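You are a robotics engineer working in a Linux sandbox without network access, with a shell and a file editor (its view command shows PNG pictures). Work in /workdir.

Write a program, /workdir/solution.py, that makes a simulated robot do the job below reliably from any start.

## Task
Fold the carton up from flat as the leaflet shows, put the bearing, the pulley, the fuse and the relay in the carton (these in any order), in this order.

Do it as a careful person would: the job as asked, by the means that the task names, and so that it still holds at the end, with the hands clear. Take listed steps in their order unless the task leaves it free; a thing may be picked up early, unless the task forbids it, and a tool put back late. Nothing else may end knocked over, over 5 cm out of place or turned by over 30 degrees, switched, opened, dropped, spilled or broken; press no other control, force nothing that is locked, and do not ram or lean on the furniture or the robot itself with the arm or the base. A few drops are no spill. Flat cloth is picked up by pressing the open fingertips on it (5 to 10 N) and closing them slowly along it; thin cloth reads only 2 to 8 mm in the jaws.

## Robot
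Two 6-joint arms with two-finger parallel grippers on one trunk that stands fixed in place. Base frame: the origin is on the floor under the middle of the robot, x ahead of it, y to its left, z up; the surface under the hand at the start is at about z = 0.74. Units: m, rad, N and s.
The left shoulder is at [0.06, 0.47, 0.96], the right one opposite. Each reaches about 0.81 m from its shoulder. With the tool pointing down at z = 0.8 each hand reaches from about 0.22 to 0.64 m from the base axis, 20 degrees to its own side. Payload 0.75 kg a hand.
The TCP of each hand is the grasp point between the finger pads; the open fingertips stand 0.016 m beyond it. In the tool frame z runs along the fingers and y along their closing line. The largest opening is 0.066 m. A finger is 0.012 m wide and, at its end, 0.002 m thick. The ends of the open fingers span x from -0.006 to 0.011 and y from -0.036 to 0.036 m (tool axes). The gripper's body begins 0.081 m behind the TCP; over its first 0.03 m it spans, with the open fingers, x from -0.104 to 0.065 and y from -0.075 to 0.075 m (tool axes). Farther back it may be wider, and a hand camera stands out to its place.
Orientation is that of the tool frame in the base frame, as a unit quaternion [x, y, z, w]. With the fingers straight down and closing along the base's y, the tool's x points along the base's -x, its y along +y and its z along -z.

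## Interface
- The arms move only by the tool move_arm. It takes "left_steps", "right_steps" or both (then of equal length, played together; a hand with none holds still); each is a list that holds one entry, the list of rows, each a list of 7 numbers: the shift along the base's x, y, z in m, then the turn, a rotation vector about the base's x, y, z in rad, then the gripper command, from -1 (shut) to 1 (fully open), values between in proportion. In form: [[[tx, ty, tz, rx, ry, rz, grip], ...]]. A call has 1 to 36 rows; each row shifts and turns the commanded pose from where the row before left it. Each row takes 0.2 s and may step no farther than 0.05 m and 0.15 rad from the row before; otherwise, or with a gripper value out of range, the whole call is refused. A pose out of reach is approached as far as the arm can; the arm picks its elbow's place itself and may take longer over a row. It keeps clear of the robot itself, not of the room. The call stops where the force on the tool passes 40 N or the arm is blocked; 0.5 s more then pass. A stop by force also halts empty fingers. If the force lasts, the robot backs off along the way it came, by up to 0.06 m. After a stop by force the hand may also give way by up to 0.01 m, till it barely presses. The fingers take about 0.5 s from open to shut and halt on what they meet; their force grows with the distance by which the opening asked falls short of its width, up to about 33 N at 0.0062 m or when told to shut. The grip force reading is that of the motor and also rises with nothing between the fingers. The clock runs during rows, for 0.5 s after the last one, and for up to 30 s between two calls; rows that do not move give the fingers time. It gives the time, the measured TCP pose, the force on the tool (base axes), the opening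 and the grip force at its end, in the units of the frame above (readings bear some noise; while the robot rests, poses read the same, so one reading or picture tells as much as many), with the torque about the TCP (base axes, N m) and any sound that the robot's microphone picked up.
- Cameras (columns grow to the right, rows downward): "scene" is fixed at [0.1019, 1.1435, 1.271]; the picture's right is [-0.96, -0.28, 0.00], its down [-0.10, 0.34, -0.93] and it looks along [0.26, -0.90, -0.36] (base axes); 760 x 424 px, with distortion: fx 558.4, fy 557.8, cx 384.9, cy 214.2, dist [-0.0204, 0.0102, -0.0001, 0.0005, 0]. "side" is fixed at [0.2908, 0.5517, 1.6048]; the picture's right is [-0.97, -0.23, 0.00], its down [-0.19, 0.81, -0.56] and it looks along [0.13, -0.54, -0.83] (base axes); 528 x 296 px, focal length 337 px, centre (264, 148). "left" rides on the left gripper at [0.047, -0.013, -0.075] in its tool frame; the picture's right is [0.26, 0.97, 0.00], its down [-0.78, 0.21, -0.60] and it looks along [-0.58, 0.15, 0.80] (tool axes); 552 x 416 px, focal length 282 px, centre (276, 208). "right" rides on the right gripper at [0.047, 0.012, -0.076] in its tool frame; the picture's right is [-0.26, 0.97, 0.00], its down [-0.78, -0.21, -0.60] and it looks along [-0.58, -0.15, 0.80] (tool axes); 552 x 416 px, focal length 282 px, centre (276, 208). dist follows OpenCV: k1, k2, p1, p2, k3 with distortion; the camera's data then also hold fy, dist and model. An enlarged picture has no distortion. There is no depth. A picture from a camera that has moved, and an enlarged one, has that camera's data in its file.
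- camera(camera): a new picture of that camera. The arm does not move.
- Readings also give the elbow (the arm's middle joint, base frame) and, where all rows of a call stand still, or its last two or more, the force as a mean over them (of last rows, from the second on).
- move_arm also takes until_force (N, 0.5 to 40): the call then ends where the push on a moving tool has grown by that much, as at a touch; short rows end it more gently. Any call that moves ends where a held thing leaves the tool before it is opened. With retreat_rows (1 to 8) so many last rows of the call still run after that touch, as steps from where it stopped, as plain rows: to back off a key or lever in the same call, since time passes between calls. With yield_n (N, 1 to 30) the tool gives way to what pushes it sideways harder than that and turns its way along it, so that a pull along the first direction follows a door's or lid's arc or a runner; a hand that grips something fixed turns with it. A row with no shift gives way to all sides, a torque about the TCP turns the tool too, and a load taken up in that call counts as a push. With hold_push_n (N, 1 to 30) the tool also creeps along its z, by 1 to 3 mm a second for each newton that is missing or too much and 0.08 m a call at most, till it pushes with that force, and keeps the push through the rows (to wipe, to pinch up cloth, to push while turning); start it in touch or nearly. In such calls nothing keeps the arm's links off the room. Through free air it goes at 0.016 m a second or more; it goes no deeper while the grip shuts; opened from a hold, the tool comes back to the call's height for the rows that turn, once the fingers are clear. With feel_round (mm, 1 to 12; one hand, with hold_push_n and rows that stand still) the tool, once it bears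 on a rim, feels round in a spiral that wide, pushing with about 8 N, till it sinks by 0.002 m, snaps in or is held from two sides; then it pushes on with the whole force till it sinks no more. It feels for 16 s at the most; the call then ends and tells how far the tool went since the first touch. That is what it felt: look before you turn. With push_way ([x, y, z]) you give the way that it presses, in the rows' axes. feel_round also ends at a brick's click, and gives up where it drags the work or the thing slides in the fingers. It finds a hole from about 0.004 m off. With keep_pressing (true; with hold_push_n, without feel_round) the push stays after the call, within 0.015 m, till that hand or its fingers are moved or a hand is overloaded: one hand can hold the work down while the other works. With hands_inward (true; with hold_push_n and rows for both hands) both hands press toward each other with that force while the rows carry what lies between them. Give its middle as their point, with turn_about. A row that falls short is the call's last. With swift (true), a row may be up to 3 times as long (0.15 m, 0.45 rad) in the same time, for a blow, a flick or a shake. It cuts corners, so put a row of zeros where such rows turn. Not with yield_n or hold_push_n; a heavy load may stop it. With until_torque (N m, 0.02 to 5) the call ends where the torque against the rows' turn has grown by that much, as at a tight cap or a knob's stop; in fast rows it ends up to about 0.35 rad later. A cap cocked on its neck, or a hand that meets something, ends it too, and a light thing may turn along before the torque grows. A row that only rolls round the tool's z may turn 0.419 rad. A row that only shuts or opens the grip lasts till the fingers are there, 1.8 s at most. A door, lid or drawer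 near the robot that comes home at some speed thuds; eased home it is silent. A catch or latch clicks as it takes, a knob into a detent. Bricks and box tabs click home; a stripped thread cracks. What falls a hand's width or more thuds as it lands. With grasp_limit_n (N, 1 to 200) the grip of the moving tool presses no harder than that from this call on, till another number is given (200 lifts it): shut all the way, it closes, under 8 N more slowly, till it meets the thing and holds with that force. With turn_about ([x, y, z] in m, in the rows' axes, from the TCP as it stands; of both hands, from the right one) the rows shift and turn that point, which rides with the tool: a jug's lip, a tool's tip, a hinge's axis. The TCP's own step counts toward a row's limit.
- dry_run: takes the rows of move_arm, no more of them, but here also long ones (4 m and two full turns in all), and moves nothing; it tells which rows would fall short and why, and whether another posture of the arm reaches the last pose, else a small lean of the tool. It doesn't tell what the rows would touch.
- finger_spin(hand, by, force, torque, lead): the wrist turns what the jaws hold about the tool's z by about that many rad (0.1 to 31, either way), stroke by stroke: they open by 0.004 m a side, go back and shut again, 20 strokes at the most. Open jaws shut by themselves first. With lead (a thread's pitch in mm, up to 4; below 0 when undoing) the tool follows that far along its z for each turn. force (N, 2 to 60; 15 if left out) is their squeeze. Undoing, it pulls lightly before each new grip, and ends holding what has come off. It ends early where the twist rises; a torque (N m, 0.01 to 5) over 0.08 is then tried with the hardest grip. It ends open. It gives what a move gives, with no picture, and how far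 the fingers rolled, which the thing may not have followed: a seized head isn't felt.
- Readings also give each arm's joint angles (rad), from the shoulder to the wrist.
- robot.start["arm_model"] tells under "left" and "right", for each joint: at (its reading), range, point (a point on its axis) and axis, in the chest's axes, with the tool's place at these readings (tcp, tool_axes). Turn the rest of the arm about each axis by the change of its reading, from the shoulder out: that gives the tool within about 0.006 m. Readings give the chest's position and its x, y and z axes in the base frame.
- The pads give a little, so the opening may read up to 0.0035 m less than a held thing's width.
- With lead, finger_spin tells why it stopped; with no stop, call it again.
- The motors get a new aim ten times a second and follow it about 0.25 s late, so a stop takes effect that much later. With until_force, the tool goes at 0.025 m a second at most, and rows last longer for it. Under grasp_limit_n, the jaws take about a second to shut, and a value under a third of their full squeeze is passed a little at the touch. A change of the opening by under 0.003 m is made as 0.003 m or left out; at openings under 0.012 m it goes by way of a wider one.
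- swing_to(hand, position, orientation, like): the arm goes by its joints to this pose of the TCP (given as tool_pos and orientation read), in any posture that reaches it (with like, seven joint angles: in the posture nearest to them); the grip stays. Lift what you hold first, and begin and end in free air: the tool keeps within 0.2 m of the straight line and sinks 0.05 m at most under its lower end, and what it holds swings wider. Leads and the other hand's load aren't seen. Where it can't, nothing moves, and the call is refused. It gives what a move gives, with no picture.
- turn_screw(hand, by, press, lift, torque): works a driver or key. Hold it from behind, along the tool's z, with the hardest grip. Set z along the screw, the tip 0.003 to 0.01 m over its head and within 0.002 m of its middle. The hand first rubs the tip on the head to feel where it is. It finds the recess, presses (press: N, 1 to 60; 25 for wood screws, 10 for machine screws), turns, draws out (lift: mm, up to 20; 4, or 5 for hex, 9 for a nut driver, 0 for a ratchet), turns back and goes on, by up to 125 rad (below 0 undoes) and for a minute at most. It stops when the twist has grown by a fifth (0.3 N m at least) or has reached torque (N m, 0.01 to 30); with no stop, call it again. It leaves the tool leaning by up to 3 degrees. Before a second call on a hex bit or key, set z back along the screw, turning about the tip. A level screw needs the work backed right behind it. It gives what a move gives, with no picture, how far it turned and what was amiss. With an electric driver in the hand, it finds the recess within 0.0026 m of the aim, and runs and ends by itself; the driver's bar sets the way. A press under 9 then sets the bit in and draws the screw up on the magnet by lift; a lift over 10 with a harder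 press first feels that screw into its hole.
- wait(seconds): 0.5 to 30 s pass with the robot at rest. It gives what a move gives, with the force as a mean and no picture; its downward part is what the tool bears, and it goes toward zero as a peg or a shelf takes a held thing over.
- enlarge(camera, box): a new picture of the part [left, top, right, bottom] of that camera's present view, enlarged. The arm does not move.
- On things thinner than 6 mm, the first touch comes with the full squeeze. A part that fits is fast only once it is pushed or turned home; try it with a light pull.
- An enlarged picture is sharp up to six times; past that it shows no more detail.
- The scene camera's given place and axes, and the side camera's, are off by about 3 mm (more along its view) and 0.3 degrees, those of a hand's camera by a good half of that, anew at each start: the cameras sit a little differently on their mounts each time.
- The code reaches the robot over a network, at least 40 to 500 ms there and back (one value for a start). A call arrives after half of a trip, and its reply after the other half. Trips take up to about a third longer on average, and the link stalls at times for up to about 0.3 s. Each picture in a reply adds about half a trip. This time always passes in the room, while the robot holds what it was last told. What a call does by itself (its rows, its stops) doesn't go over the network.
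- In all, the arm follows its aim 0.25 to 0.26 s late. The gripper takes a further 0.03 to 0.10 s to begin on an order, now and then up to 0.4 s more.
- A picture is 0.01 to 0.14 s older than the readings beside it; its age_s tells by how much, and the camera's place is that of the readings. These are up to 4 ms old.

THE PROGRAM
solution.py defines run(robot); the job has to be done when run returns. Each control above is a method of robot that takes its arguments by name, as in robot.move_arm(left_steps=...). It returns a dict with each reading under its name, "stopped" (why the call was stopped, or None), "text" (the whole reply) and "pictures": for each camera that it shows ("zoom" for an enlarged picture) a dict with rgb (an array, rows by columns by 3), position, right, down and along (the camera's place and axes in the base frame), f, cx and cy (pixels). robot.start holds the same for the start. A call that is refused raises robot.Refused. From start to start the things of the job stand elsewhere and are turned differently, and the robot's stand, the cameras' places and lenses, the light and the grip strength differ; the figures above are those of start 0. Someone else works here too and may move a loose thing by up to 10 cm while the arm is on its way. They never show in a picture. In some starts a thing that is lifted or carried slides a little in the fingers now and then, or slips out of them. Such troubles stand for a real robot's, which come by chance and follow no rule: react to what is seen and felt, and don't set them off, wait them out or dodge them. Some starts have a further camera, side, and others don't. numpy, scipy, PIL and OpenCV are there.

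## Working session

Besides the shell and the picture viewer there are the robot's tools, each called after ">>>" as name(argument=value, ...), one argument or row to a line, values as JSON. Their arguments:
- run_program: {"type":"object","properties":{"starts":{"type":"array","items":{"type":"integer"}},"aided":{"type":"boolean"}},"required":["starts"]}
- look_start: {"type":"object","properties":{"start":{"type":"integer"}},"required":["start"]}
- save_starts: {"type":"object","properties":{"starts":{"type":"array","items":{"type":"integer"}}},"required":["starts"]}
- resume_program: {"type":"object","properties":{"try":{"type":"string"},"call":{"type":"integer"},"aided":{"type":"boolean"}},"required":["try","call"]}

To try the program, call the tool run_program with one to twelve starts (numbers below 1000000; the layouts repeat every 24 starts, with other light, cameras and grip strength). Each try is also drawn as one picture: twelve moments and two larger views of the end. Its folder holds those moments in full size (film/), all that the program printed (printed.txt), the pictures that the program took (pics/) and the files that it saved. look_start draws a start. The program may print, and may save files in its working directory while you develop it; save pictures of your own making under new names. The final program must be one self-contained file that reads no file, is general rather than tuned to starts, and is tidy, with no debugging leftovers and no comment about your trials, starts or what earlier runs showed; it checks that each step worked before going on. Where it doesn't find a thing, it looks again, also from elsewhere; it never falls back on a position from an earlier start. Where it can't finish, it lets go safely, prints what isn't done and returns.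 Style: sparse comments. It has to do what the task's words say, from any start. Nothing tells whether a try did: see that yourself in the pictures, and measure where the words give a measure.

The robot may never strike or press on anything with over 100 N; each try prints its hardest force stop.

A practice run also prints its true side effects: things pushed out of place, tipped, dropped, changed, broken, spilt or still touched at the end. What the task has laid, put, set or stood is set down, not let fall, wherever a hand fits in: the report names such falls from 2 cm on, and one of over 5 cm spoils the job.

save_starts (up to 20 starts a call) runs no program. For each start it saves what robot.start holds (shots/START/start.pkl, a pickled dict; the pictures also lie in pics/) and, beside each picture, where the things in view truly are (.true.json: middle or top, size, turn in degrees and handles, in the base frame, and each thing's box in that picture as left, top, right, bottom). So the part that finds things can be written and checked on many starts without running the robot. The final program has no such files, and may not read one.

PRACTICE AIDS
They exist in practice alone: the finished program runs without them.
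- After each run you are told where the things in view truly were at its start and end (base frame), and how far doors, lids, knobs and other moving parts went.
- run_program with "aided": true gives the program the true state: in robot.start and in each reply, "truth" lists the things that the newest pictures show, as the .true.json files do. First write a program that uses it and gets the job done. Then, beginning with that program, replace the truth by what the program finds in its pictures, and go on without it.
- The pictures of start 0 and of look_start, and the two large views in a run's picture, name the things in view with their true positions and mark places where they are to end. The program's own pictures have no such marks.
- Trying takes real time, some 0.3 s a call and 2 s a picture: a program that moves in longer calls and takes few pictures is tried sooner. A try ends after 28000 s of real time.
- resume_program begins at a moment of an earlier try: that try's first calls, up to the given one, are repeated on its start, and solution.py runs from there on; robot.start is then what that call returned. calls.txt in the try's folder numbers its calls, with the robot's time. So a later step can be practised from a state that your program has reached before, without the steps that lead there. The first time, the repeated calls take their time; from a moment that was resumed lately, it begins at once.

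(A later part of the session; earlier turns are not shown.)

View /tmp/ends.png

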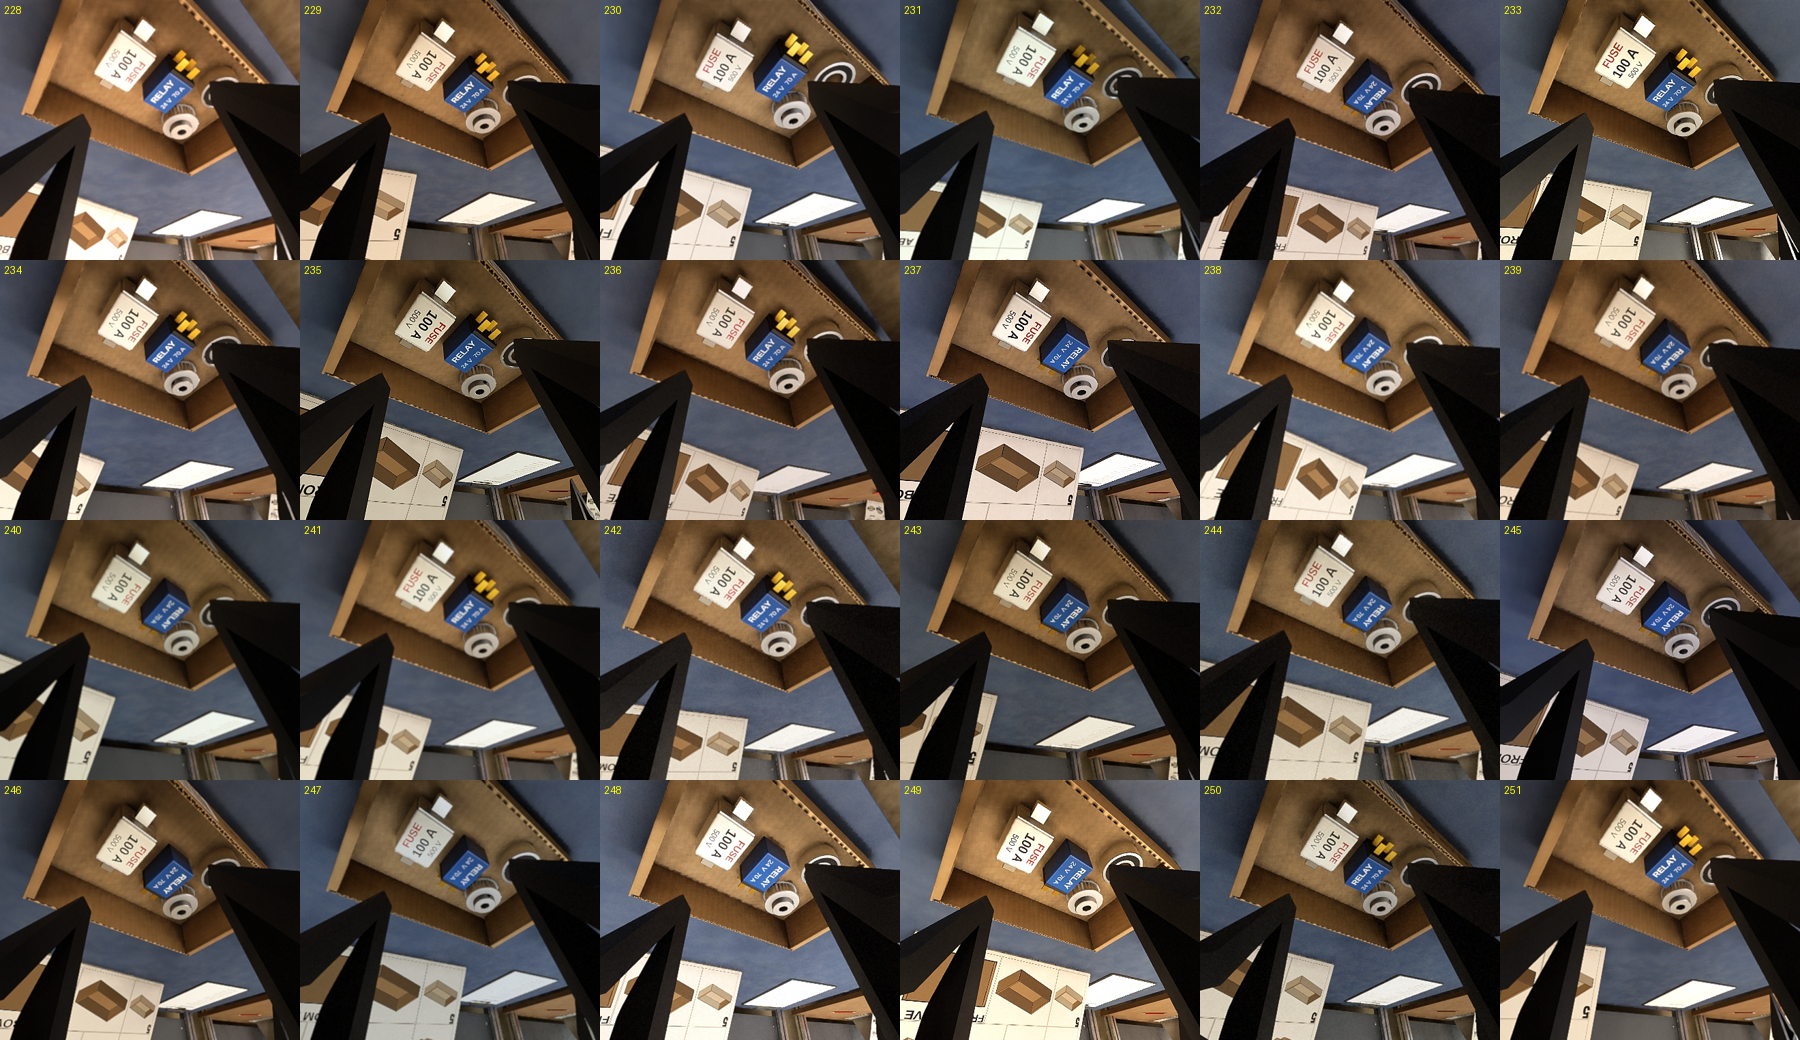

